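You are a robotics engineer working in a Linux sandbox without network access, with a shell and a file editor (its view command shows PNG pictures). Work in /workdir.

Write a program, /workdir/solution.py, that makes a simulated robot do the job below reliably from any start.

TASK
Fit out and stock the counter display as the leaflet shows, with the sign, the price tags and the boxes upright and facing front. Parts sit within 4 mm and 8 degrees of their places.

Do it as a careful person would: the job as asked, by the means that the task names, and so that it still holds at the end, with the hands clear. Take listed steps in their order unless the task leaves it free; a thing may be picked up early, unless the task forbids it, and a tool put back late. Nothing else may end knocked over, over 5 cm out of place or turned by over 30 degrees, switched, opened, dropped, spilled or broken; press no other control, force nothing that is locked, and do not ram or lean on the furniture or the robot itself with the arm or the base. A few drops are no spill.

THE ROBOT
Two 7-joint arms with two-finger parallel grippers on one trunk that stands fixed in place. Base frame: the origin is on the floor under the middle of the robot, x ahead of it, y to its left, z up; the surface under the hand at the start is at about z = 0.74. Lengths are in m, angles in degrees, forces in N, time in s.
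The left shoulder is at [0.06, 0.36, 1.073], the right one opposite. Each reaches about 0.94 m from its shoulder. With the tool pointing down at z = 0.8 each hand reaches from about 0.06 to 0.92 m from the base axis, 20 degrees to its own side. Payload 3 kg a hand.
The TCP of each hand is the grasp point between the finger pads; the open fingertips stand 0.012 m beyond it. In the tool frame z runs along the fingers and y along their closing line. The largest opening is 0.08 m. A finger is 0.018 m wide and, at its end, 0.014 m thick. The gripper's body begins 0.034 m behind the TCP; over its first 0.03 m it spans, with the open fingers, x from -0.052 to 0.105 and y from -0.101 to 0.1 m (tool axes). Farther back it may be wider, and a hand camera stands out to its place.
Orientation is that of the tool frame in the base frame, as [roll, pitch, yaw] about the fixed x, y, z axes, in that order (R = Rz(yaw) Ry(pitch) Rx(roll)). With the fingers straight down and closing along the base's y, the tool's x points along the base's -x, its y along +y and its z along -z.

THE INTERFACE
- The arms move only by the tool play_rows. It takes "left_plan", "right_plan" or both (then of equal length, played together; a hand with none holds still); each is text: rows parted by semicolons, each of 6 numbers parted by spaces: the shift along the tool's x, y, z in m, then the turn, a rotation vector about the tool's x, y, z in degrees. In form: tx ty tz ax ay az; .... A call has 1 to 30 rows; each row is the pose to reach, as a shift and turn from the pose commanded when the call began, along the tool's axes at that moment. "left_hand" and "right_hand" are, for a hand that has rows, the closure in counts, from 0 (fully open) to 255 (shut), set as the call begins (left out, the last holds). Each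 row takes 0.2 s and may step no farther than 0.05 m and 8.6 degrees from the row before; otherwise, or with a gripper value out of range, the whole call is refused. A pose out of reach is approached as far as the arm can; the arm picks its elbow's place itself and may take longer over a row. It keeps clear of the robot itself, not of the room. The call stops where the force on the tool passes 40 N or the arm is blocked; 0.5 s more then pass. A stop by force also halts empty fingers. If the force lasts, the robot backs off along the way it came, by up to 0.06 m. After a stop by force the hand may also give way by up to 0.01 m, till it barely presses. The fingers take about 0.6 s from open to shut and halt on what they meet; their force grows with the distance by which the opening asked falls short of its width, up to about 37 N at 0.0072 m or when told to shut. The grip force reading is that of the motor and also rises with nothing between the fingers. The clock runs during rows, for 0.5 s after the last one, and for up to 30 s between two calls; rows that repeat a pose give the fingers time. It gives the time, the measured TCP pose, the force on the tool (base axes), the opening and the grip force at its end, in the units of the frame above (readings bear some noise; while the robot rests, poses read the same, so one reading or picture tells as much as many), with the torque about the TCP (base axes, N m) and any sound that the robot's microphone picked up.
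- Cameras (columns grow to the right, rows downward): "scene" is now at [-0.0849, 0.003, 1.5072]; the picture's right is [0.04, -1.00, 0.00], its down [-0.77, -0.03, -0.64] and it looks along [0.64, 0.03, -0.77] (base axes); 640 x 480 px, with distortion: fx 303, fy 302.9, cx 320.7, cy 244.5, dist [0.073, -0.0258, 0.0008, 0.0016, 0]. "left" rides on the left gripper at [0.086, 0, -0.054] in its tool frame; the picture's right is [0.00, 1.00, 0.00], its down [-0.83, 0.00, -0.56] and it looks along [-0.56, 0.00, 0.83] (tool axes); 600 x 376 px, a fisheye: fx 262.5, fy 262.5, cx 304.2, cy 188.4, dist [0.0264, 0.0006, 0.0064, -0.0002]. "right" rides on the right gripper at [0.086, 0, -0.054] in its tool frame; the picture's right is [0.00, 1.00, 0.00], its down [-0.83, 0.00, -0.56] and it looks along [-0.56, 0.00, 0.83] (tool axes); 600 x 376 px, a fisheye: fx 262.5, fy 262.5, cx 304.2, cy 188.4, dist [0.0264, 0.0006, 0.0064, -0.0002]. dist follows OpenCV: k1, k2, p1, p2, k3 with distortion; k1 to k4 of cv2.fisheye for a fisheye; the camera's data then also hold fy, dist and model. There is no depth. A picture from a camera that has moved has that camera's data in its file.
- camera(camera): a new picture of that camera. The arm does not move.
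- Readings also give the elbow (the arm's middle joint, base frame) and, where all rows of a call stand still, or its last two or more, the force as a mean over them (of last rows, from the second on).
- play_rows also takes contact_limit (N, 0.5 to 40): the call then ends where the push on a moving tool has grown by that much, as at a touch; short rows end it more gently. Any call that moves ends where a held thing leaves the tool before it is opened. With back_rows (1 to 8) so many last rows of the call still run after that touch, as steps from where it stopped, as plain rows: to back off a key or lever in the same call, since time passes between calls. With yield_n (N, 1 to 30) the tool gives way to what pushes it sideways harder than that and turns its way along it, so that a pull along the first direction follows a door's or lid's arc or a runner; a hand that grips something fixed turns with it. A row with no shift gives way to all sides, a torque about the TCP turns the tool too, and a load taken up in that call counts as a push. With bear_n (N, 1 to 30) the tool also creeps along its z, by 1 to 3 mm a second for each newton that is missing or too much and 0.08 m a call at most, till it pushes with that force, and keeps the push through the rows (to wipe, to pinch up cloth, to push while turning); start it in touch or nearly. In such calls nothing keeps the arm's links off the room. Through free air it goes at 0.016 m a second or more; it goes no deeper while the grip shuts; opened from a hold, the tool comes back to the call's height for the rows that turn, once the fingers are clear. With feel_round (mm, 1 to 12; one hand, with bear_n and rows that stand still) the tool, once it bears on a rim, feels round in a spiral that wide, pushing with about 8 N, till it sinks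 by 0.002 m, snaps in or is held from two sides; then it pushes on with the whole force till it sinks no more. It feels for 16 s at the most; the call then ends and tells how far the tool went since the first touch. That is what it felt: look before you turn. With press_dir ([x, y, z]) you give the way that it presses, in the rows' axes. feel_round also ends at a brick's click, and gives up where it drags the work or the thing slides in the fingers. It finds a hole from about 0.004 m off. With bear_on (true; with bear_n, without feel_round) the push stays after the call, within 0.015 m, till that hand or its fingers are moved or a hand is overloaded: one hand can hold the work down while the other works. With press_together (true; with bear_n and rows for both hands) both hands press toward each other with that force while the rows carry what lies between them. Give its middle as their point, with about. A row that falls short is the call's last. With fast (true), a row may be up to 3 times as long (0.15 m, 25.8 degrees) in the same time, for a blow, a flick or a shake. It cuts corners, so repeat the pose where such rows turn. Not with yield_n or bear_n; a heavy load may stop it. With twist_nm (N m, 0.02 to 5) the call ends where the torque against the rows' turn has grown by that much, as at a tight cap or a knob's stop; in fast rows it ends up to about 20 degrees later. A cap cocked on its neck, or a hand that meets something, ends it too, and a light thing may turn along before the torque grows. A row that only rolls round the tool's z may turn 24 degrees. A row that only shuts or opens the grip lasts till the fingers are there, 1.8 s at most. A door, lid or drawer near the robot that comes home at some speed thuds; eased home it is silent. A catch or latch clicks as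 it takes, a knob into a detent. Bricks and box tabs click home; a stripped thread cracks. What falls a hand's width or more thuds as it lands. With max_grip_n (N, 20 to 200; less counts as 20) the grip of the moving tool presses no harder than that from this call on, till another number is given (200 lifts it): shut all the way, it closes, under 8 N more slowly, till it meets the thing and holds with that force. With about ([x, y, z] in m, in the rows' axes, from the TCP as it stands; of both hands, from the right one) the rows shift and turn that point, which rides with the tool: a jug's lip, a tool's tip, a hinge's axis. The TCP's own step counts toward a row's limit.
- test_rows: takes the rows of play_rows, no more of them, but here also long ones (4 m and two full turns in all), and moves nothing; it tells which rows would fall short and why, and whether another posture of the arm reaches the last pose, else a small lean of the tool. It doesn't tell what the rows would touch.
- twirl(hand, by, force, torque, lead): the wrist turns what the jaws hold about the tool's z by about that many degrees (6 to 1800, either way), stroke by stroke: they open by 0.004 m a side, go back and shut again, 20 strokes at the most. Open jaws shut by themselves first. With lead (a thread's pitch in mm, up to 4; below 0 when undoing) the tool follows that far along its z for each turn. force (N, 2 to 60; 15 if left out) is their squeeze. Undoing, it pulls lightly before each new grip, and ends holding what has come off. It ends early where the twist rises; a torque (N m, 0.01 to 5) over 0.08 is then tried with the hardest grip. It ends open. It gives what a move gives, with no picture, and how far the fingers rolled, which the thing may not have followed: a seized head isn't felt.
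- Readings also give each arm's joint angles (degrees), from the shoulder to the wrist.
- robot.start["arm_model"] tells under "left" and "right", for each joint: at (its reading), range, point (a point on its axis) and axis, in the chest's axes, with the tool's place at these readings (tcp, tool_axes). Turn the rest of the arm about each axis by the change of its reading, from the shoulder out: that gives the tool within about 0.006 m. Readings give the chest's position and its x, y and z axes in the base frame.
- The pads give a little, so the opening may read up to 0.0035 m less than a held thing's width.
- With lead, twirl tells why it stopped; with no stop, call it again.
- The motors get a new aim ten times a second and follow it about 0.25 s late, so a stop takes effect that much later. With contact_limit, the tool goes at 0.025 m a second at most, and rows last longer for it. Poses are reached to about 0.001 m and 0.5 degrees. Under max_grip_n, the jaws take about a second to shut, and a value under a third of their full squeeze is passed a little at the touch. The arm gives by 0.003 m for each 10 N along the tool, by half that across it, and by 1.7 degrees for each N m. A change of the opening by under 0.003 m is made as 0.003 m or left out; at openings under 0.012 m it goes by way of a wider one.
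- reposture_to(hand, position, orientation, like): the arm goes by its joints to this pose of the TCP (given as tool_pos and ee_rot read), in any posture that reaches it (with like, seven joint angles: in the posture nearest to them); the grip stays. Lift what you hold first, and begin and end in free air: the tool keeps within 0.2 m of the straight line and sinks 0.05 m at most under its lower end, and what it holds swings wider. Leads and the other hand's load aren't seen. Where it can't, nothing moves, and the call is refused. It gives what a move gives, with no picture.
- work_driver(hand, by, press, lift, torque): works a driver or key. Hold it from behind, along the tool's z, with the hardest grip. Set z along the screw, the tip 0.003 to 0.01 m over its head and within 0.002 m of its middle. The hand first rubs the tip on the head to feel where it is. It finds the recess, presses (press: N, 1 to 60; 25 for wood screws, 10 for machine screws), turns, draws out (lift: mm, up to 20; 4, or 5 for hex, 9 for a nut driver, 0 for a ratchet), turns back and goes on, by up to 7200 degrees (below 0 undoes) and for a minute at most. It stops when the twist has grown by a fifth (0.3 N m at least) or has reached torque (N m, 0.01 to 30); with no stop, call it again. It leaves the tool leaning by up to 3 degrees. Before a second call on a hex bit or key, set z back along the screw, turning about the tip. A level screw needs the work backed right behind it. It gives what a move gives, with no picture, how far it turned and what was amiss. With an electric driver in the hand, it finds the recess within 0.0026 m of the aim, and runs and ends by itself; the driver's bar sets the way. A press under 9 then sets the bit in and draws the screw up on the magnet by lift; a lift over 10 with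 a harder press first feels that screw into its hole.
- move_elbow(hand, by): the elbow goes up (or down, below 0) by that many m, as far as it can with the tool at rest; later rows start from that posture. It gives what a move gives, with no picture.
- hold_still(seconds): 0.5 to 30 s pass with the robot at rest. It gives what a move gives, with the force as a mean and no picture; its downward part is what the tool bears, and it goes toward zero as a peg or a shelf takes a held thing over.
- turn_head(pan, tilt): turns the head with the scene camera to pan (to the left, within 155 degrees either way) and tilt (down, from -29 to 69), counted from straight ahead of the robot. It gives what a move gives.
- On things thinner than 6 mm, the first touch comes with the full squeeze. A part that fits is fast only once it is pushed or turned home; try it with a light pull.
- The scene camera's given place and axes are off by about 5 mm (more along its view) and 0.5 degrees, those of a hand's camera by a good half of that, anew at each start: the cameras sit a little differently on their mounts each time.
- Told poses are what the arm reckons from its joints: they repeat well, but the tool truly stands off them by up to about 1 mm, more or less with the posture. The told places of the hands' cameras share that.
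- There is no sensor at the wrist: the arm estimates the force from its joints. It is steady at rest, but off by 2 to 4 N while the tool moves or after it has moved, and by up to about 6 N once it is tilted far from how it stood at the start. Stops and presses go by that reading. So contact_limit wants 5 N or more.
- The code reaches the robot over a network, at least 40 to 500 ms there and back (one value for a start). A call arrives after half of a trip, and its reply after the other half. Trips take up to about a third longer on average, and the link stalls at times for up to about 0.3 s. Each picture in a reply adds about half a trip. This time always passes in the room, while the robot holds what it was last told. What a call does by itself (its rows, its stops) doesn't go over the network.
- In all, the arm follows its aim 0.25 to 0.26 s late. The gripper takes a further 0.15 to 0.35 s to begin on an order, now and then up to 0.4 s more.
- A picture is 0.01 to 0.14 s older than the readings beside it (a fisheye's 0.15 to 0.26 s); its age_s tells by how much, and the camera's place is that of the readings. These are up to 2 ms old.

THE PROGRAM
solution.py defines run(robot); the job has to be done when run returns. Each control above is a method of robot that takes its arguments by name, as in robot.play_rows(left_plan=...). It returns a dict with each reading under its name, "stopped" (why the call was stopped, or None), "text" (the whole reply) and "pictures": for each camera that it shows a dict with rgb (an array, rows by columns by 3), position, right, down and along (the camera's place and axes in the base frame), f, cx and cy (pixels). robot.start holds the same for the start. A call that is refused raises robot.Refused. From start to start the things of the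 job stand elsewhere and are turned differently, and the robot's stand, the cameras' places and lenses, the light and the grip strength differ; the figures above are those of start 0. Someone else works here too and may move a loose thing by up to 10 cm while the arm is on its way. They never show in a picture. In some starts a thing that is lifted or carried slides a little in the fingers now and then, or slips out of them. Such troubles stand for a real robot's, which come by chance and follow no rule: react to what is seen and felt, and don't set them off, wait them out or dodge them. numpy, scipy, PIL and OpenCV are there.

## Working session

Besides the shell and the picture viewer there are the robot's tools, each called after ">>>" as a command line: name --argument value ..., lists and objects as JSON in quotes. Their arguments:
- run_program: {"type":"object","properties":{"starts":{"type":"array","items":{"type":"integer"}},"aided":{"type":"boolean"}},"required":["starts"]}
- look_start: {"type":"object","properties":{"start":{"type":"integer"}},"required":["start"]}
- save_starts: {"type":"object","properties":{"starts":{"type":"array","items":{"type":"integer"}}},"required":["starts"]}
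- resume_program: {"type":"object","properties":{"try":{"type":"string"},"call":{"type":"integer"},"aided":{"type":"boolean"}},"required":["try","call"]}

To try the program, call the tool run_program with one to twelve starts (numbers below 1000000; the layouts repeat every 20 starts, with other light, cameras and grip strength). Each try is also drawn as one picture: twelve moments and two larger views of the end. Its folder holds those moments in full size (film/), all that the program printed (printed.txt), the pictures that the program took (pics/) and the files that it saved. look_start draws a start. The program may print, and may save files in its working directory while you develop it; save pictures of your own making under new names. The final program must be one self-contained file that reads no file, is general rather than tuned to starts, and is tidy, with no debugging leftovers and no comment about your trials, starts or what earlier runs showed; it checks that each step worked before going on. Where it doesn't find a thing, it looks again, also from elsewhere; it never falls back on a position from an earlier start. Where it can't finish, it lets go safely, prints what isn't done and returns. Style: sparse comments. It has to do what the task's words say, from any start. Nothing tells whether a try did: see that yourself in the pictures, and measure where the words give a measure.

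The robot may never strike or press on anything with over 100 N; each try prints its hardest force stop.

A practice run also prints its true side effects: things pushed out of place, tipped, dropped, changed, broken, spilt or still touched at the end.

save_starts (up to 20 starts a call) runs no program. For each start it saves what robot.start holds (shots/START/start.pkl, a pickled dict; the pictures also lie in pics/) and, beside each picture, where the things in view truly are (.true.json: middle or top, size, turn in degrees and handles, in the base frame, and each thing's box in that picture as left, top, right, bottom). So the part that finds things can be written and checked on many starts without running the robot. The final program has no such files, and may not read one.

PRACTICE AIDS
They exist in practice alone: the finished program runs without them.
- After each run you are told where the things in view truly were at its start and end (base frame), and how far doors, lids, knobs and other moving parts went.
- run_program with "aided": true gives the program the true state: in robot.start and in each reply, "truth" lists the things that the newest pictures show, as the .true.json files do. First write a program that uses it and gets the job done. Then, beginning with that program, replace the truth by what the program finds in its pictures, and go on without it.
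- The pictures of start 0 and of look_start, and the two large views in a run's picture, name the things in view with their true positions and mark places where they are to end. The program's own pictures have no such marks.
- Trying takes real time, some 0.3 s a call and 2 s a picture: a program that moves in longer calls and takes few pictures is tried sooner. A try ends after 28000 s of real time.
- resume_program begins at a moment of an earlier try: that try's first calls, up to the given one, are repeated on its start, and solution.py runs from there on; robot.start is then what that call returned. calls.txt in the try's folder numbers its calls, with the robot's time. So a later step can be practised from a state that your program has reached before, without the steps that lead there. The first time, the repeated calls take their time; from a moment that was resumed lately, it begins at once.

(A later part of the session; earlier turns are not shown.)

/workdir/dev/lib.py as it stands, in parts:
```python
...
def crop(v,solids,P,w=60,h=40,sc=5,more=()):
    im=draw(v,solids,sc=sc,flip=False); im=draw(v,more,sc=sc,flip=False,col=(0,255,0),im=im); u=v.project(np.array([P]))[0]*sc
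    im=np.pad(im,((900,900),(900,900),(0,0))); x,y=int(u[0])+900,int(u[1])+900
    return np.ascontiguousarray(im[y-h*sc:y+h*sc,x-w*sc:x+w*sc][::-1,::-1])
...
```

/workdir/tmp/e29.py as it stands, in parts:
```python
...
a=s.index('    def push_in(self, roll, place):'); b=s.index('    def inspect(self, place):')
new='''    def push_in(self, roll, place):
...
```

>>> run_program --starts '[422,423,424,425,426,429,430,431,434,439,440,448]' --aided false

```text
start 422: the program ran to its end; ended at 1284 s after 666 calls; force stops 0; side effects: none; picture: runs/066_start422/film.png
truly, at the start (base frame, m): counter display middle [0.611, 0.172, 0.797], turned -91.0 degrees; white price tag middle [0.335, 0.139, 0.779], turned -91.0 degrees; red price tag middle [0.339, 0.359, 0.779], turned -91.0 degrees; yellow price tag middle [0.333, 0.029, 0.779], turned -91.0 degrees; green price tag middle [0.337, 0.249, 0.779], turned -91.0 degrees; shelf divider middle [0.398, 0.368, 0.784], turned -91.0 degrees; shelf divider middle [0.391, 0.018, 0.784], turned -91.0 degrees; header sign middle [0.394, 0.193, 0.825], turned -91.0 degrees; mini cling film roll middle [0.437, 0.518, 0.767], turned 2.0 degrees; mini cling film roll middle [0.437, 0.606, 0.767], turned -2.0 degrees; mini cling film roll middle [0.436, 0.694, 0.767], turned 1.0 degrees; mini cling film box middle [0.662, 0.499, 0.766], turned 1.0 degrees; mini cling film box middle [0.662, 0.574, 0.766], turned -1.0 degrees; mini cling film box middle [0.661, 0.649, 0.766], turned 1.0 degrees; mini cling film box middle [0.661, 0.724, 0.766], turned -1.0 degrees; snack bag roll middle [0.459, -0.159, 0.767], turned -179.0 degrees
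truly, at the end (base frame, m): counter display middle [0.611, 0.172, 0.797], turned -91.0 degrees; white price tag middle [0.468, 0.289, 0.777], turned -91.0 degrees; red price tag middle [0.462, 0.064, 0.777], turned -91.0 degrees; yellow price tag middle [0.616, 0.284, 0.838], turned -91.0 degrees; green price tag middle [0.61, 0.059, 0.838], turned -91.0 degrees; shelf divider middle [0.686, 0.17, 0.859], turned -1.0 degrees; shelf divider middle [0.539, 0.173, 0.798], turned 179.0 degrees; header sign middle [0.756, 0.168, 0.9], turned -91.0 degrees; mini cling film roll middle [0.541, 0.286, 0.82], turned -91.0 degrees; mini cling film roll middle [0.509, 0.286, 0.787], turned -91.0 degrees; mini cling film roll middle [0.573, 0.284, 0.787], turned -91.0 degrees; mini cling film box middle [0.657, 0.283, 0.892], turned -91.0 degrees; mini cling film box middle [0.658, 0.283, 0.847], turned -91.0 degrees; mini cling film box middle [0.72, 0.28, 0.892], turned -91.0 degrees; snack bag roll middle [0.567, 0.06, 0.787], turned -91.0 degrees; snack bag roll middle [0.535, 0.061, 0.82], turned 89.0 degrees
The display is fitted out and stocked.

start 423: the program ran to its end; ended at 1436 s after 710 calls; force stops 0; side effects: none; picture: runs/066_start423/film.png
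truly, at the start (base frame, m): counter display middle [0.675, 0.076, 0.797], turned -90.0 degrees; white price tag middle [0.371, 0.005, 0.779], turned -94.0 degrees; red price tag middle [0.385, 0.224, 0.779], turned -94.0 degrees; yellow price tag middle [0.364, -0.105, 0.779], turned -94.0 degrees; green price tag middle [0.378, 0.115, 0.779], turned -94.0 degrees; shelf divider middle [0.443, 0.231, 0.784], turned -94.0 degrees; shelf divider middle [0.421, -0.119, 0.784], turned -94.0 degrees; header sign middle [0.432, 0.056, 0.825], turned -94.0 degrees; mini cling film roll middle [0.47, 0.405, 0.767], turned 6.0 degrees; mini cling film roll middle [0.465, 0.492, 0.767], turned 2.0 degrees; mini cling film roll middle [0.459, 0.58, 0.767], turned 5.0 degrees; mini cling film box middle [0.696, 0.398, 0.766], turned 5.0 degrees; mini cling film box middle [0.691, 0.473, 0.766], turned 3.0 degrees; mini cling film box middle [0.687, 0.548, 0.766], turned 4.0 degrees; mini cling film box middle [0.682, 0.623, 0.766], turned 2.0 degrees; snack bag roll middle [0.529, -0.272, 0.767], turned -178.0 degrees
truly, at the end (base frame, m): counter display middle [0.675, 0.076, 0.797], turned -90.0 degrees; white price tag middle [0.529, 0.188, 0.777], turned -90.0 degrees; red price tag middle [0.53, -0.038, 0.777], turned -90.0 degrees; yellow price tag middle [0.677, 0.188, 0.838], turned -90.0 degrees; green price tag middle [0.678, -0.036, 0.838], turned -90.0 degrees; shelf divider middle [0.75, 0.076, 0.859], turned 0.0 degrees; shelf divider middle [0.602, 0.076, 0.798], turned -180.0 degrees; header sign middle [0.822, 0.076, 0.9], turned -90.0 degrees; mini cling film roll middle [0.601, 0.188, 0.821], turned 90.0 degrees; mini cling film roll middle [0.57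, 0.188, 0.787], turned -89.0 degrees; mini cling film roll middle [0.633, 0.188, 0.787], turned -90.0 degrees; mini cling film box middle [0.719, 0.19, 0.892], turned -90.0 degrees; mini cling film box middle [0.718, 0.188, 0.847], turned -90.0 degrees; mini cling film box middle [0.78, 0.189, 0.892], turned -89.0 degrees; snack bag roll middle [0.603, -0.036, 0.82], turned -90.0 degrees; snack bag roll middle [0.634, -0.037, 0.787], turned 90.0 degrees
The display is fitted out and stocked.

start 424: the program ran to its end; ended at 1627 s after 812 calls; force stops 0; side effects: none; picture: runs/066_start424/film.png
truly, at the start (base frame, m): counter display middle [0.58, 0.059, 0.797], turned -90.0 degrees; white price tag middle [0.314, 0.022, 0.779], turned -88.0 degrees; red price tag middle [0.305, 0.241, 0.779], turned -88.0 degrees; yellow price tag middle [0.319, -0.088, 0.779], turned -88.0 degrees; green price tag middle [0.31, 0.131, 0.779], turned -88.0 degrees; shelf divider middle [0.363, 0.254, 0.784], turned -88.0 degrees; shelf divider middle [0.377, -0.096, 0.784], turned -88.0 degrees; header sign middle [0.37, 0.079, 0.825], turned -88.0 degrees; mini cling film roll middle [0.41, 0.409, 0.767], turned 4.0 degrees; mini cling film roll middle [0.407, 0.497, 0.767], turned 0.0 degrees; mini cling film roll middle [0.404, 0.585, 0.767], turned 3.0 degrees; mini cling film box middle [0.636, 0.397, 0.766], turned 3.0 degrees; mini cling film box middle [0.633, 0.472, 0.766], turned 1.0 degrees; mini cling film box middle [0.63, 0.547, 0.766], turned 3.0 degrees; mini cling film box middle [0.627, 0.622, 0.766], turned 1.0 degrees; snack bag roll middle [0.4, -0.256, 0.767], turned -177.0 degrees
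truly, at the end (base frame, m): counter display middle [0.58, 0.059, 0.797], turned -89.0 degrees; white price tag middle [0.432, 0.171, 0.777], turned -89.0 degrees; red price tag middle [0.435, -0.054, 0.777], turned -90.0 degrees; yellow price tag middle [0.581, 0.172, 0.838], turned -89.0 degrees; green price tag middle [0.583, -0.054, 0.838], turned -89.0 degrees; shelf divider middle [0.507, 0.059, 0.798], turned 1.0 degrees; shelf divider middle [0.654, 0.06, 0.859], turned -179.0 degrees; header sign middle [0.726, 0.06, 0.9], turned -89.0 degrees; mini cling film roll middle [0.538, 0.172, 0.787], turned 91.0 degrees; mini cling film roll middle [0.506, 0.171, 0.82], turned -89.0 degrees; mini cling film roll middle [0.474, 0.171, 0.787], turned -89.0 degrees; mini cling film box middle [0.624, 0.172, 0.892], turned -90.0 degrees; mini cling film box middle [0.622, 0.172, 0.847], turned -89.0 degrees; mini cling film box middle [0.685, 0.173, 0.892], turned -90.0 degrees; snack bag roll middle [0.54, -0.053, 0.787], turned 91.0 degrees; snack bag roll middle [0.476, -0.055, 0.787], turned 91.0 degrees
upper divider: stopped in row 14 (right hand): the held thing left the tool; the commanded pose is now the measured one
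white tag: the fingers are empty
The display is fitted out and stocked.

start 425: the program ran to its end; ended at 1375 s after 713 calls; force stops 0; side effects: none; picture: runs/066_start425/film.png
truly, at the start (base frame, m): counter display middle [0.577, 0.054, 0.797], turned -91.0 degrees; white price tag middle [0.316, -0.004, 0.779], turned -88.0 degrees; red price tag middle [0.309, 0.216, 0.779], turned -88.0 degrees; yellow price tag middle [0.319, -0.114, 0.779], turned -88.0 degrees; green price tag middle [0.312, 0.106, 0.779], turned -88.0 degrees; shelf divider middle [0.367, 0.228, 0.784], turned -88.0 degrees; shelf divider middle [0.378, -0.122, 0.784], turned -88.0 degrees; header sign middle [0.372, 0.053, 0.825], turned -88.0 degrees; mini cling film roll middle [0.414, 0.41, 0.767], turned 0.0 degrees; mini cling film roll middle [0.417, 0.498, 0.767], turned -4.0 degrees; mini cling film roll middle [0.42, 0.586, 0.767], turned -1.0 degrees; mini cling film box middle [0.639, 0.382, 0.766], turned -1.0 degrees; mini cling film box middle [0.641, 0.457, 0.766], turned -3.0 degrees; mini cling film box middle [0.643, 0.532, 0.766], turned -1.0 degrees; mini cling film box middle [0.646, 0.607, 0.766], turned -3.0 degrees; snack bag roll middle [0.452, -0.283, 0.767], turned -178.0 degrees
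truly, at the end (base frame, m): counter display middle [0.578, 0.053, 0.797], turned -91.0 degrees; white price tag middle [0.434, 0.17, 0.777], turned -91.0 degrees; red price tag middle [0.43, -0.057, 0.777], turned -91.0 degrees; yellow price tag middle [0.582, 0.166, 0.838], turned -91.0 degrees; green price tag middle [0.578, -0.059, 0.838], turned -91.0 degrees; shelf divider middle [0.505, 0.055, 0.798], turned -1.0 degrees; shelf divider middle [0.652, 0.052, 0.859], turned 179.0 degrees; header sign middle [0.725, 0.05, 0.9], turned -91.0 degrees; mini cling film roll middle [0.539, 0.169, 0.787], turned 89.0 degrees; mini cling film roll middle [0.475, 0.168, 0.787], turned 89.0 degrees; mini cling film roll middle [0.507, 0.168, 0.82], turned -91.0 degrees; mini cling film box middle [0.624, 0.165, 0.892], turned -91.0 degrees; mini cling film box middle [0.624, 0.165, 0.847], turned -91.0 degrees; mini cling film box middle [0.685, 0.163, 0.892], turned -91.0 degrees; mini cling film box middle [0.684, 0.162, 0.847], turned -92.0 degrees; snack bag roll middle [0.534, -0.058, 0.787], turned -91.0 degrees
The display is fitted out and stocked.

start 426: the program ran to its end; ended at 1437 s after 682 calls; force stops 0; side effects: none; picture: runs/066_start426/film.png
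truly, at the start (base frame, m): counter display middle [0.584, 0.145, 0.797], turned -90.0 degrees; white price tag middle [0.314, 0.073, 0.779], turned -90.0 degrees; red price tag middle [0.314, 0.293, 0.779], turned -90.0 degrees; yellow price tag middle [0.314, -0.037, 0.779], turned -90.0 degrees; green price tag middle [0.314, 0.183, 0.779], turned -90.0 degrees; shelf divider middle [0.372, 0.303, 0.784], turned -90.0 degrees; shelf divider middle [0.372, -0.047, 0.784], turned -90.0 degrees; header sign middle [0.372, 0.128, 0.825], turned -90.0 degrees; mini cling film roll middle [0.412, 0.467, 0.767], turned 0.0 degrees; mini cling film roll middle [0.415, 0.555, 0.767], turned -4.0 degrees; mini cling film roll middle [0.417, 0.643, 0.767], turned -1.0 degrees; mini cling film box middle [0.636, 0.44, 0.766], turned -1.0 degrees; mini cling film box middle [0.639, 0.515, 0.766], turned -3.0 degrees; mini cling film box middle [0.641, 0.59, 0.766], turned -1.0 degrees; mini cling film box middle [0.643, 0.665, 0.766], turned -3.0 degrees; snack bag roll middle [0.428, -0.205, 0.767], turned 178.0 degrees
truly, at the end (base frame, m): counter display middle [0.584, 0.145, 0.797], turned -90.0 degrees; white price tag middle [0.438, 0.258, 0.777], turned -90.0 degrees; red price tag middle [0.436, 0.032, 0.777], turned -90.0 degrees; yellow price tag middle [0.586, 0.257, 0.838], turned -90.0 degrees; green price tag middle [0.585, 0.032, 0.838], turned -90.0 degrees; shelf divider middle [0.511, 0.145, 0.798], turned -1.0 degrees; shelf divider middle [0.658, 0.144, 0.859], turned 180.0 degrees; header sign middle [0.729, 0.143, 0.9], turned -90.0 degrees; mini cling film roll middle [0.511, 0.258, 0.82], turned -90.0 degrees; mini cling film roll middle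 [0.543, 0.257, 0.787], turned -90.0 degrees; mini cling film roll middle [0.479, 0.258, 0.787], turned 90.0 degrees; mini cling film box middle [0.628, 0.255, 0.892], turned -90.0 degrees; mini cling film box middle [0.628, 0.256, 0.847], turned -91.0 degrees; mini cling film box middle [0.69, 0.256, 0.892], turned -90.0 degrees; snack bag roll middle [0.51, 0.033, 0.82], turned 90.0 degrees; snack bag roll middle [0.478, 0.032, 0.787], turned 90.0 degrees
The display is fitted out and stocked.

start 429: the program ran to its end; ended at 1388 s after 695 calls; force stops 0; side effects: none; picture: runs/066_start429/film.png
truly, at the start (base frame, m): counter display middle [0.631, 0.111, 0.797], turned -90.0 degrees; white price tag middle [0.367, 0.069, 0.779], turned -90.0 degrees; red price tag middle [0.368, 0.289, 0.779], turned -90.0 degrees; yellow price tag middle [0.367, -0.041, 0.779], turned -90.0 degrees; green price tag middle [0.368, 0.179, 0.779], turned -90.0 degrees; shelf divider middle [0.426, 0.299, 0.784], turned -90.0 degrees; shelf divider middle [0.425, -0.051, 0.784], turned -90.0 degrees; header sign middle [0.425, 0.124, 0.825], turned -90.0 degrees; mini cling film roll middle [0.463, 0.45, 0.767], turned 3.0 degrees; mini cling film roll middle [0.462, 0.538, 0.767], turned -1.0 degrees; mini cling film roll middle [0.46, 0.626, 0.767], turned 2.0 degrees; mini cling film box middle [0.689, 0.434, 0.766], turned 2.0 degrees; mini cling film box middle [0.687, 0.509, 0.766], turned 0.0 degrees; mini cling film box middle [0.686, 0.584, 0.766], turned 2.0 degrees; mini cling film box middle [0.685, 0.659, 0.766], turned 0.0 degrees; snack bag roll middle [0.499, -0.198, 0.767], turned -178.0 degrees
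truly, at the end (base frame, m): counter display middle [0.631, 0.111, 0.797], turned -90.0 degrees; white price tag middle [0.485, 0.225, 0.777], turned -90.0 degrees; red price tag middle [0.485, -0.001, 0.777], turned -90.0 degrees; yellow price tag middle [0.633, 0.224, 0.838], turned -90.0 degrees; green price tag middle [0.633, -0.001, 0.838], turned -90.0 degrees; shelf divider middle [0.706, 0.111, 0.859], turned 0.0 degrees; shelf divider middle [0.559, 0.112, 0.798], turned 180.0 degrees; header sign middle [0.778, 0.11, 0.9], turned -90.0 degrees; mini cling film roll middle [0.59, 0.223, 0.787], turned -90.0 degrees; mini cling film roll middle [0.558, 0.224, 0.82], turned -90.0 degrees; mini cling film roll middle [0.526, 0.224, 0.787], turned -90.0 degrees; mini cling film box middle [0.673, 0.224, 0.892], turned -90.0 degrees; mini cling film box middle [0.676, 0.223, 0.847], turned -90.0 degrees; mini cling film box middle [0.737, 0.222, 0.892], turned -90.0 degrees; snack bag roll middle [0.526, 0.0, 0.787], turned -90.0 degrees; snack bag roll middle [0.558, -0.002, 0.82], turned 90.0 degrees
The display is fitted out and stocked.

start 430: the program ran to its end; ended at 1482 s after 701 calls; force stops 0; side effects: none; picture: runs/066_start430/film.png
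truly, at the start (base frame, m): counter display middle [0.613, 0.019, 0.797], turned -93.0 degrees; white price tag middle [0.327, -0.029, 0.779], turned -90.0 degrees; red price tag middle [0.329, 0.191, 0.779], turned -90.0 degrees; yellow price tag middle [0.327, -0.139, 0.779], turned -90.0 degrees; green price tag middle [0.328, 0.081, 0.779], turned -90.0 degrees; shelf divider middle [0.387, 0.201, 0.784], turned -90.0 degrees; shelf divider middle [0.385, -0.149, 0.784], turned -90.0 degrees; header sign middle [0.386, 0.026, 0.825], turned -90.0 degrees; mini cling film roll middle [0.4, 0.379, 0.767], turned 0.0 degrees; mini cling film roll middle [0.403, 0.467, 0.767], turned -4.0 degrees; mini cling film roll middle [0.407, 0.555, 0.767], turned -1.0 degrees; mini cling film box middle [0.624, 0.351, 0.766], turned -1.0 degrees; mini cling film box middle [0.627, 0.426, 0.766], turned -3.0 degrees; mini cling film box middle [0.63, 0.501, 0.766], turned -2.0 degrees; mini cling film box middle [0.632, 0.576, 0.766], turned -4.0 degrees; snack bag roll middle [0.5, -0.33, 0.767], turned -177.0 degrees
truly, at the end (base frame, m): counter display middle [0.612, 0.019, 0.797], turned -93.0 degrees; white price tag middle [0.472, 0.139, 0.777], turned -93.0 degrees; red price tag middle [0.461, -0.087, 0.777], turned -93.0 degrees; yellow price tag middle [0.62, 0.132, 0.838], turned -93.0 degrees; green price tag middle [0.609, -0.093, 0.838], turned -93.0 degrees; shelf divider middle [0.539, 0.023, 0.798], turned -3.0 degrees; shelf divider middle [0.687, 0.016, 0.859], turned 177.0 degrees; header sign middle [0.759, 0.011, 0.9], turned -93.0 degrees; mini cling film roll middle [0.513, 0.137, 0.787], turned 87.0 degrees; mini cling film roll middle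 [0.545, 0.135, 0.82], turned -93.0 degrees; mini cling film roll middle [0.576, 0.133, 0.787], turned -93.0 degrees; mini cling film box middle [0.723, 0.126, 0.892], turned -93.0 degrees; mini cling film box middle [0.662, 0.128, 0.892], turned -93.0 degrees; mini cling film box middle [0.659, 0.129, 0.847], turned -93.0 degrees; snack bag roll middle [0.565, -0.092, 0.787], turned -93.0 degrees; snack bag roll middle [0.534, -0.089, 0.82], turned 87.0 degrees
The display is fitted out and stocked.

start 431: the program ran to its end; ended at 1513 s after 697 calls; force stops 0; side effects: none; picture: runs/066_start431/film.png
truly, at the start (base frame, m): counter display middle [0.632, 0.096, 0.797], turned -91.0 degrees; white price tag middle [0.373, 0.02, 0.779], turned -90.0 degrees; red price tag middle [0.373, 0.24, 0.779], turned -90.0 degrees; yellow price tag middle [0.373, -0.09, 0.779], turned -90.0 degrees; green price tag middle [0.373, 0.13, 0.779], turned -90.0 degrees; shelf divider middle [0.431, 0.25, 0.784], turned -90.0 degrees; shelf divider middle [0.431, -0.1, 0.784], turned -90.0 degrees; header sign middle [0.431, 0.075, 0.825], turned -90.0 degrees; mini cling film roll middle [0.469, 0.413, 0.767], turned 1.0 degrees; mini cling film roll middle [0.471, 0.501, 0.767], turned -3.0 degrees; mini cling film roll middle [0.473, 0.589, 0.767], turned 0.0 degrees; mini cling film box middle [0.693, 0.387, 0.766], turned 0.0 degrees; mini cling film box middle [0.695, 0.462, 0.766], turned -2.0 degrees; mini cling film box middle [0.697, 0.537, 0.766], turned -1.0 degrees; mini cling film box middle [0.698, 0.612, 0.766], turned -3.0 degrees; snack bag roll middle [0.464, -0.256, 0.767], turned -178.0 degrees
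truly, at the end (base frame, m): counter display middle [0.632, 0.096, 0.797], turned -91.0 degrees; white price tag middle [0.488, 0.212, 0.777], turned -91.0 degrees; red price tag middle [0.483, -0.012, 0.777], turned -91.0 degrees; yellow price tag middle [0.636, 0.209, 0.838], turned -91.0 degrees; green price tag middle [0.631, -0.017, 0.838], turned -91.0 degrees; shelf divider middle [0.558, 0.098, 0.798], turned -1.0 degrees; shelf divider middle [0.707, 0.095, 0.859], turned 179.0 degrees; header sign middle [0.779, 0.092, 0.9], turned -91.0 degrees; mini cling film roll middle [0.561, 0.21, 0.82], turned -91.0 degrees; mini cling film roll middle [0.529, 0.211, 0.787], turned -91.0 degrees; mini cling film roll middle [0.593, 0.21, 0.787], turned -91.0 degrees; mini cling film box middle [0.678, 0.209, 0.892], turned -91.0 degrees; mini cling film box middle [0.678, 0.208, 0.847], turned -91.0 degrees; mini cling film box middle [0.741, 0.207, 0.892], turned -91.0 degrees; mini cling film box middle [0.74, 0.207, 0.847], turned -91.0 degrees; snack bag roll middle [0.524, -0.013, 0.787], turned 89.0 degrees
top box, back: stopped in row 7 (left hand): the held thing left the tool; the commanded pose is now the measured one
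The display is fitted out and stocked.

start 434: the program ran to its end; ended at 1324 s after 680 calls; force stops 0; side effects: none; picture: runs/066_start434/film.png
truly, at the start (base frame, m): counter display middle [0.69, 0.01, 0.797], turned -91.0 degrees; white price tag middle [0.431, -0.029, 0.779], turned -90.0 degrees; red price tag middle [0.431, 0.191, 0.779], turned -90.0 degrees; yellow price tag middle [0.431, -0.139, 0.779], turned -90.0 degrees; green price tag middle [0.431, 0.081, 0.779], turned -90.0 degrees; shelf divider middle [0.489, 0.201, 0.784], turned -90.0 degrees; shelf divider middle [0.489, -0.149, 0.784], turned -90.0 degrees; header sign middle [0.489, 0.026, 0.825], turned -90.0 degrees; mini cling film roll middle [0.515, 0.365, 0.767], turned 1.0 degrees; mini cling film roll middle [0.517, 0.453, 0.767], turned -3.0 degrees; mini cling film roll middle [0.518, 0.541, 0.767], turned 0.0 degrees; mini cling film box middle [0.74, 0.341, 0.766], turned 0.0 degrees; mini cling film box middle [0.741, 0.416, 0.766], turned -2.0 degrees; mini cling film box middle [0.743, 0.491, 0.766], turned 0.0 degrees; mini cling film box middle [0.744, 0.566, 0.766], turned -2.0 degrees; snack bag roll middle [0.528, -0.3, 0.767], turned -179.0 degrees
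truly, at the end (base frame, m): counter display middle [0.69, 0.01, 0.797], turned -91.0 degrees; white price tag middle [0.546, 0.125, 0.777], turned -91.0 degrees; red price tag middle [0.542, -0.1, 0.777], turned -91.0 degrees; yellow price tag middle [0.694, 0.122, 0.838], turned -91.0 degrees; green price tag middle [0.69, -0.103, 0.838], turned -91.0 degrees; shelf divider middle [0.765, 0.008, 0.859], turned -1.0 degrees; shelf divider middle [0.617, 0.011, 0.798], turned 179.0 degrees; header sign middle [0.837, 0.006, 0.9], turned -91.0 degrees; mini cling film roll middle [0.65, 0.123, 0.787], turned -91.0 degrees; mini cling film roll middle [0.619, 0.123, 0.821], turned -91.0 degrees; mini cling film roll middle [0.587, 0.123, 0.787], turned -91.0 degrees; mini cling film box middle [0.735, 0.121, 0.892], turned -91.0 degrees; mini cling film box middle [0.735, 0.12, 0.847], turned -91.0 degrees; mini cling film box middle [0.796, 0.118, 0.892], turned -91.0 degrees; snack bag roll middle [0.583, -0.1, 0.787], turned -91.0 degrees; snack bag roll middle [0.615, -0.101, 0.82], turned -91.0 degrees
The display is fitted out and stocked.

start 439: the program ran to its end; ended at 1408 s after 676 calls; force stops 0; side effects: none; picture: runs/066_start439/film.png
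truly, at the start (base frame, m): counter display middle [0.706, 0.05, 0.797], turned -91.0 degrees; white price tag middle [0.433, -0.024, 0.779], turned -83.0 degrees; red price tag middle [0.408, 0.194, 0.779], turned -83.0 degrees; yellow price tag middle [0.446, -0.134, 0.779], turned -83.0 degrees; green price tag middle [0.421, 0.085, 0.779], turned -83.0 degrees; shelf divider middle [0.465, 0.211, 0.784], turned -83.0 degrees; shelf divider middle [0.505, -0.137, 0.784], turned -83.0 degrees; header sign middle [0.485, 0.037, 0.825], turned -83.0 degrees; mini cling film roll middle [0.515, 0.374, 0.767], turned 2.0 degrees; mini cling film roll middle [0.515, 0.462, 0.767], turned -2.0 degrees; mini cling film roll middle [0.515, 0.55, 0.767], turned 1.0 degrees; mini cling film box middle [0.74, 0.354, 0.766], turned 1.0 degrees; mini cling film box middle [0.74, 0.429, 0.766], turned -1.0 degrees; mini cling film box middle [0.74, 0.504, 0.766], turned 1.0 degrees; mini cling film box middle [0.74, 0.579, 0.766], turned -1.0 degrees; snack bag roll middle [0.566, -0.327, 0.767], turned -179.0 degrees
truly, at the end (base frame, m): counter display middle [0.705, 0.05, 0.797], turned -91.0 degrees; white price tag middle [0.561, 0.165, 0.777], turned -91.0 degrees; red price tag middle [0.558, -0.061, 0.777], turned -91.0 degrees; yellow price tag middle [0.709, 0.163, 0.838], turned -91.0 degrees; green price tag middle [0.705, -0.062, 0.838], turned -91.0 degrees; shelf divider middle [0.781, 0.049, 0.859], turned 179.0 degrees; shelf divider middle [0.633, 0.051, 0.798], turned 179.0 degrees; header sign middle [0.853, 0.047, 0.9], turned -91.0 degrees; mini cling film roll middle [0.634, 0.164, 0.821], turned -91.0 degrees; mini cling film roll middle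 [0.602, 0.164, 0.787], turned -91.0 degrees; mini cling film roll middle [0.665, 0.164, 0.787], turned -91.0 degrees; mini cling film box middle [0.752, 0.163, 0.892], turned -91.0 degrees; mini cling film box middle [0.75, 0.162, 0.847], turned -90.0 degrees; mini cling film box middle [0.813, 0.16, 0.892], turned -91.0 degrees; snack bag roll middle [0.598, -0.06, 0.787], turned -91.0 degrees; snack bag roll middle [0.662, -0.062, 0.787], turned -91.0 degrees
The display is fitted out and stocked.

start 440: the program ran to its end; ended at 1795 s after 770 calls; force stops 0; side effects: none; picture: runs/066_start440/film.png
truly, at the start (base frame, m): counter display middle [0.699, -0.027, 0.797], turned 1.0 degrees; white price tag middle [0.353, -0.029, 0.779], turned -93.0 degrees; red price tag middle [0.366, 0.19, 0.779], turned -93.0 degrees; yellow price tag middle [0.347, -0.139, 0.779], turned -93.0 degrees; green price tag middle [0.359, 0.08, 0.779], turned -93.0 degrees; shelf divider middle [0.424, 0.197, 0.784], turned -93.0 degrees; shelf divider middle [0.404, -0.153, 0.784], turned -93.0 degrees; header sign middle [0.414, 0.022, 0.825], turned -93.0 degrees; mini cling film roll middle [0.412, 0.369, 0.767], turned 2.0 degrees; mini cling film roll middle [0.413, 0.457, 0.767], turned -2.0 degrees; mini cling film roll middle [0.413, 0.545, 0.767], turned 1.0 degrees; mini cling film box middle [0.637, 0.348, 0.766], turned 1.0 degrees; mini cling film box middle [0.638, 0.423, 0.766], turned -1.0 degrees; mini cling film box middle [0.638, 0.498, 0.766], turned 0.0 degrees; mini cling film box middle [0.638, 0.573, 0.766], turned -2.0 degrees; snack bag roll middle [0.418, -0.309, 0.767], turned -177.0 degrees
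truly, at the end (base frame, m): counter display middle [0.698, -0.026, 0.797], turned 1.0 degrees; white price tag middle [0.587, -0.174, 0.777], turned 1.0 degrees; red price tag middle [0.813, -0.17, 0.777], turned 1.0 degrees; yellow price tag middle [0.586, -0.026, 0.838], turned 1.0 degrees; green price tag middle [0.81, -0.022, 0.838], turned 1.0 degrees; shelf divider middle [0.699, -0.099, 0.798], turned 91.0 degrees; shelf divider middle [0.697, 0.048, 0.859], turned -89.0 degrees; header sign middle [0.697, 0.121, 0.9], turned 1.0 degrees; mini cling film roll middle [0.586, -0.069, 0.787], turned -179.0 degrees; mini cling film roll middle [0.587, -0.133, 0.787], turned -179.0 degrees; mini cling film roll middle [0.588, -0.101, 0.821], turned 1.0 degrees; mini cling film box middle [0.583, 0.078, 0.847], turned 2.0 degrees; mini cling film box middle [0.585, 0.078, 0.892], turned 1.0 degrees; mini cling film box middle [0.586, 0.017, 0.892], turned 1.0 degrees; mini cling film box middle [0.585, 0.015, 0.847], turned 1.0 degrees; snack bag roll middle [0.811, -0.065, 0.787], turned 1.0 degrees
The display is fitted out and stocked.

start 448: the program ran to its end; ended at 1565 s after 715 calls; force stops 0; side effects: none; picture: runs/066_start448/film.png
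truly, at the start (base frame, m): counter display middle [0.723, 0.112, 0.797], turned -8.0 degrees; white price tag middle [0.355, 0.069, 0.779], turned -91.0 degrees; red price tag middle [0.358, 0.289, 0.779], turned -91.0 degrees; yellow price tag middle [0.353, -0.041, 0.779], turned -91.0 degrees; green price tag middle [0.356, 0.179, 0.779], turned -91.0 degrees; shelf divider middle [0.416, 0.298, 0.784], turned -91.0 degrees; shelf divider middle [0.411, -0.052, 0.784], turned -91.0 degrees; header sign middle [0.414, 0.123, 0.825], turned -91.0 degrees; mini cling film roll middle [0.43, 0.453, 0.767], turned 4.0 degrees; mini cling film roll middle [0.426, 0.54, 0.767], turned 0.0 degrees; mini cling film roll middle [0.422, 0.628, 0.767], turned 3.0 degrees; mini cling film box middle [0.655, 0.442, 0.766], turned 3.0 degrees; mini cling film box middle [0.652, 0.517, 0.766], turned 1.0 degrees; mini cling film box middle [0.649, 0.592, 0.766], turned 3.0 degrees; mini cling film box middle [0.645, 0.667, 0.766], turned 1.0 degrees; snack bag roll middle [0.416, -0.204, 0.767], turned -180.0 degrees
truly, at the end (base frame, m): counter display middle [0.723, 0.112, 0.797], turned -8.0 degrees; white price tag middle [0.59, -0.016, 0.777], turned -8.0 degrees; red price tag middle [0.814, -0.049, 0.777], turned -8.0 degrees; yellow price tag middle [0.612, 0.13, 0.838], turned -8.0 degrees; green price tag middle [0.835, 0.098, 0.838], turned -8.0 degrees; shelf divider middle [0.734, 0.187, 0.859], turned -99.0 degrees; shelf divider middle [0.712, 0.039, 0.798], turned -98.0 degrees; header sign middle [0.745, 0.259, 0.9], turned -8.0 degrees; mini cling film roll middle [0.607, 0.087, 0.787], turned 172.0 degrees; mini cling film roll middle [0.602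, 0.055, 0.82], turned 172.0 degrees; mini cling film roll middle [0.596, 0.024, 0.787], turned -8.0 degrees; mini cling film box middle [0.627, 0.233, 0.847], turned -8.0 degrees; mini cling film box middle [0.627, 0.232, 0.892], turned -8.0 degrees; mini cling film box middle [0.618, 0.173, 0.892], turned -8.0 degrees; mini cling film box middle [0.618, 0.17, 0.847], turned -8.0 degrees; snack bag roll middle [0.828, 0.055, 0.787], turned -8.0 degrees
The display is fitted out and stocked.
```

```bash
cd /workdir; cat > tmp/end066.txt <<'E'
422 D 611 172 -91;W 468 289 777 -91;R 462 64 777 -91;Y 616 284 838 -91;G 610 59 838 -91;d 686 170 859 -1;d 539 173 798 179;S 756 168 900 -91;s 541 286 820 -91;s 509 286 787 -91;s 573 284 787 -91;b 657 283 892 -91;b 658 283 847 -91;b 720 280 892 -91;r 567 60 787 -91;r 535 61 820 89
423 D 675 76 -90;W 529 188 777 -90;R 530 -38 777 -90;Y 677 188 838 -90;G 678 -36 838 -90;d 750 76 859 0;d 602 76 798 -180;S 822 76 900 -90;s 601 188 821 90;s 570 188 787 -89;s 633 188 787 -90;b 719 190 892 -90;b 718 188 847 -90;b 780 189 892 -89;r 603 -36 820 -90;r 634 -37 787 90
424 D 580 59 -89;W 432 171 777 -89;R 435 -54 777 -90;Y 581 172 838 -89;G 583 -54 838 -89;d 507 59 798 1;d 654 60 859 -179;S 726 60 900 -89;s 538 172 787 91;s 506 171 820 -89;s 474 171 787 -89;b 624 172 892 -90;b 622 172 847 -89;b 685 173 892 -90;r 540 -53 787 91;r 476 -55 787 91
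425 D 578 53 -91;W 434 170 777 -91;R 430 -57 777 -91;Y 582 166 838 -91;G 578 -59 838 -91;d 505 55 798 -1;d 652 52 859 179;S 725 50 900 -91;s 539 169 787 89;s 475 168 787 89;s 507 168 820 -91;b 624 165 892 -91;b 624 165 847 -91;b 685 163 892 -91;b 684 162 847 -92;r 534 -58 787 -91
426 D 584 145 -90;W 438 258 777 -90;R 436 32 777 -90;Y 586 257 838 -90;G 585 32 838 -90;d 511 145 798 -1;d 658 144 859 180;S 729 143 900 -90;s 511 258 820 -90;s 543 257 787 -90;s 479 258 787 90;b 628 255 892 -90;b 628 256 847 -91;b 690 256 892 -90;r 510 33 820 90;r 478 32 787 90
429 D 631 111 -90;W 485 225 777 -90;R 485 -1 777 -90;Y 633 224 838 -90;G 633 -1 838 -90;d 706 111 859 0;d 559 112 798 180;S 778 110 900 -90;s 590 223 787 -90;s 558 224 820 -90;s 526 224 787 -90;b 673 224 892 -90;b 676 223 847 -90;b 737 222 892 -90;r 526 0 787 -90;r 558 -2 820 90
430 D 612 19 -93;W 472 139 777 -93;R 461 -87 777 -93;Y 620 132 838 -93;G 609 -93 838 -93;d 539 23 798 -3;d 687 16 859 177;S 759 11 900 -93;s 513 137 787 87;s 545 135 820 -93;s 576 133 787 -93;b 723 126 892 -93;b 662 128 892 -93;b 659 129 847 -93;r 565 -92 787 -93;r 534 -89 820 87
431 D 632 96 -91;W 488 212 777 -91;R 483 -12 777 -91;Y 636 209 838 -91;G 631 -17 838 -91;d 558 98 798 -1;d 707 95 859 179;S 779 92 900 -91;s 561 210 820 -91;s 529 211 787 -91;s 593 210 787 -91;b 678 209 892 -91;b 678 208 847 -91;b 741 207 892 -91;b 740 207 847 -91;r 524 -13 787 89
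434 D 690 10 -91;W 546 125 777 -91;R 542 -100 777 -91;Y 694 122 838 -91;G 690 -103 838 -91;d 765 8 859 -1;d 617 11 798 179;S 837 6 900 -91;s 650 123 787 -91;s 619 123 821 -91;s 587 123 787 -91;b 735 121 892 -91;b 735 120 847 -91;b 796 118 892 -91;r 583 -100 787 -91;r 615 -101 820 -91
439 D 705 50 -91;W 561 165 777 -91;R 558 -61 777 -91;Y 709 163 838 -91;G 705 -62 838 -91;d 781 49 859 179;d 633 51 798 179;S 853 47 900 -91;s 634 164 821 -91;s 602 164 787 -91;s 665 164 787 -91;b 752 163 892 -91;b 750 162 847 -90;b 813 160 892 -91;r 598 -60 787 -91;r 662 -62 787 -91
440 D 698 -26 1;W 587 -174 777 1;R 813 -170 777 1;Y 586 -26 838 1;G 810 -22 838 1;d 699 -99 798 91;d 697 48 859 -89;S 697 121 900 1;s 586 -69 787 -179;s 587 -133 787 -179;s 588 -101 821 1;b 583 78 847 2;b 585 78 892 1;b 586 17 892 1;b 585 15 847 1;r 811 -65 787 1
448 D 723 112 -8;W 590 -16 777 -8;R 814 -49 777 -8;Y 612 130 838 -8;G 835 98 838 -8;d 734 187 859 -99;d 712 39 798 -98;S 745 259 900 -8;s 607 87 787 172;s 602 55 820 172;s 596 24 787 -8;b 627 233 847 -8;b 627 232 892 -8;b 618 173 892 -8;b 618 170 847 -8;r 828 55 787 -8
E
python3 tmp/endchk.py tmp/end066.txt
python3 - <<'E'
from PIL import Image, ImageDraw
import glob
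W=Image.new('RGB',(4*480,3*360))
for i,d in enumerate(sorted(glob.glob('/workdir/runs/066_start*'))):
    im=Image.open(sorted(glob.glob(d+'/film/*.png'))[-1]).convert('RGB'); w,h=im.size
    c=im.crop((int(w*.3),int(h*.2),int(w*.7),int(h*.6))).resize((480,360),Image.LANCZOS)
    ImageDraw.Draw(c).text((4,4),d[-3:],fill='red'); W.paste(c,(i%4*480,i//4*360))
W.save('/workdir/tmp/a.png')
E
cmp solution.py runs/066_start448/solution.py && cmp solution.py runs/063_start412/solution.py && echo same-file; grep -nE "open\(|pickle|truth|DEV|dev\(|np\.load|imread|imwrite" solution.py; head -18 solution.py
```

```text
422 distinct 15 max turn 0.0 sign 2.4 [ 0.2 -2.2  0.8]; silver roll, back 1.9 [1.5 1.2 0. ]
423 distinct 15 max turn 1.0 red roll, top 1.4 [-0.9  0.5 -1. ]; top box, front 1.4 [-1.3  0.5 -0.1]
424 distinct 15 max turn 1.0 white tag 1.8 [-0.8 -1.3 -1. ]; sign 1.5 [ 0.3 -1.3  0.8]
425 distinct 15 max turn 1.0 silver roll, back 3.0 [-2.8  1.1  0. ]; white tag 2.2 [-2.  -0.3 -1. ]
426 distinct 15 max turn 1.0 sign 2.7 [ 1.2 -2.3  0.8]; top box, front 2.4 [ 2.3 -0.6 -0.1]
429 distinct 15 max turn 0.0 top box, front 2.3 [-0.6 -2.2 -0.1]; white tag 1.7 [-1.2 -0.5 -1. ]
430 distinct 15 max turn 0.0 box, front 2.5 [ 0.3 -2.5 -0.1]; red roll, top 1.4 [-0.8  0.5 -1. ]
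431 distinct 15 max turn 0.0 red roll, front 1.8 [-1.1 -1.4  0. ]; red tag 1.7 [-1.1 -0.8 -1. ]
434 distinct 15 max turn 0.0 top box, back 3.0 [ 2.7 -1.5 -0.1]; box, front 2.0 [ 1.7 -1.  -0.1]
439 distinct 15 max turn 1.0 top box, front 1.7 [-1.2  1.2 -0.1]; red roll, front 1.4 [-0.8 -1.2  0. ]
440 distinct 15 max turn 1.0 sign 1.8 [ 1.6 -0.3  0.8]; top box, front 1.6 [ 1.3  0.9 -0.1]
448 distinct 15 max turn 1.0 sign 1.8 [0.8 1.3 0.8]; box, front 1.6 [ 0.3 -1.6 -0.1]
same-file
"""Fits out and stocks the counter display as its leaflet shows."""
from collections import namedtuple
from contextlib import suppress
from itertools import chain, cycle, product

import cv2
import numpy as np
from numpy.linalg import inv, norm
from scipy.ndimage import gaussian_filter1d, map_coordinates
from scipy.spatial.transform import Rotation

MM = 0.001
DEG = np.pi / 180
TABLE = 0.74
OPEN = 0.08
HANDS = ('left', 'right')
RANDOM = np.random.default_rng(0)
```

View /workdir/tmp/a.png

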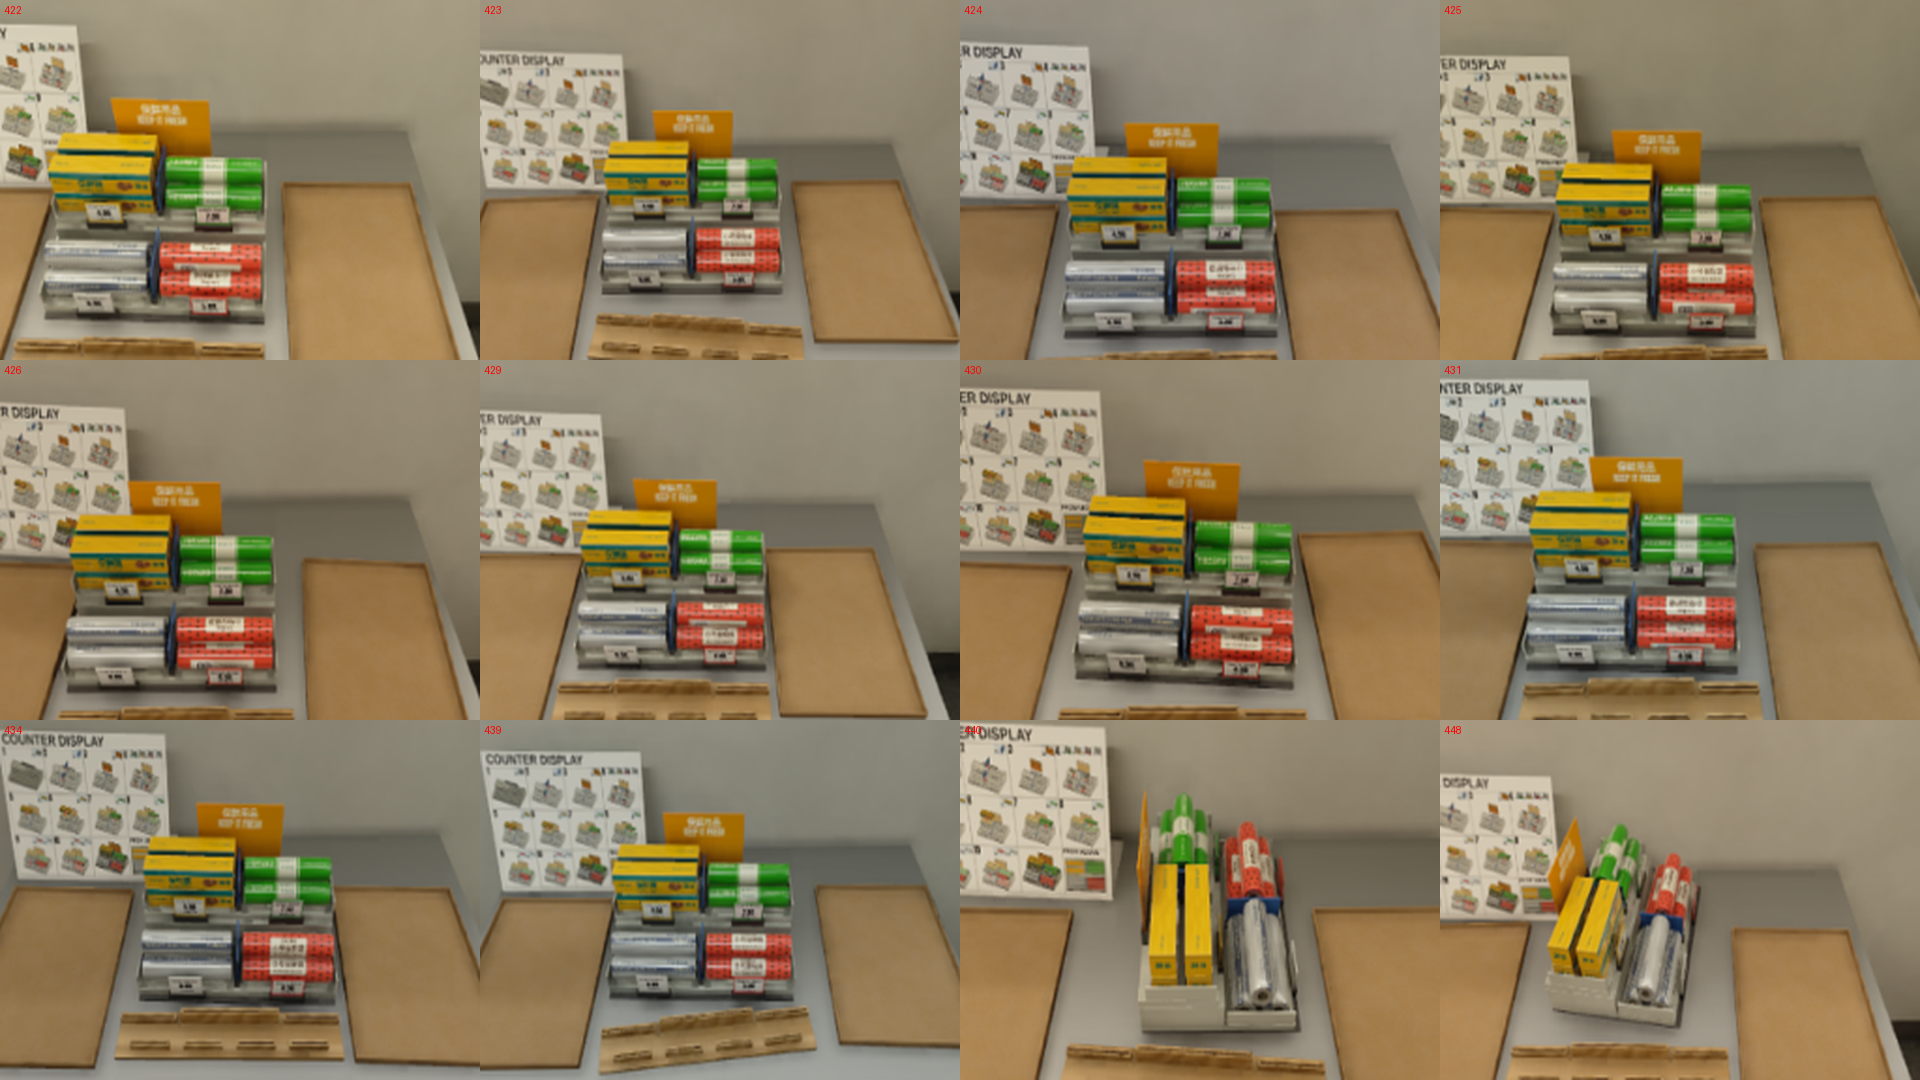

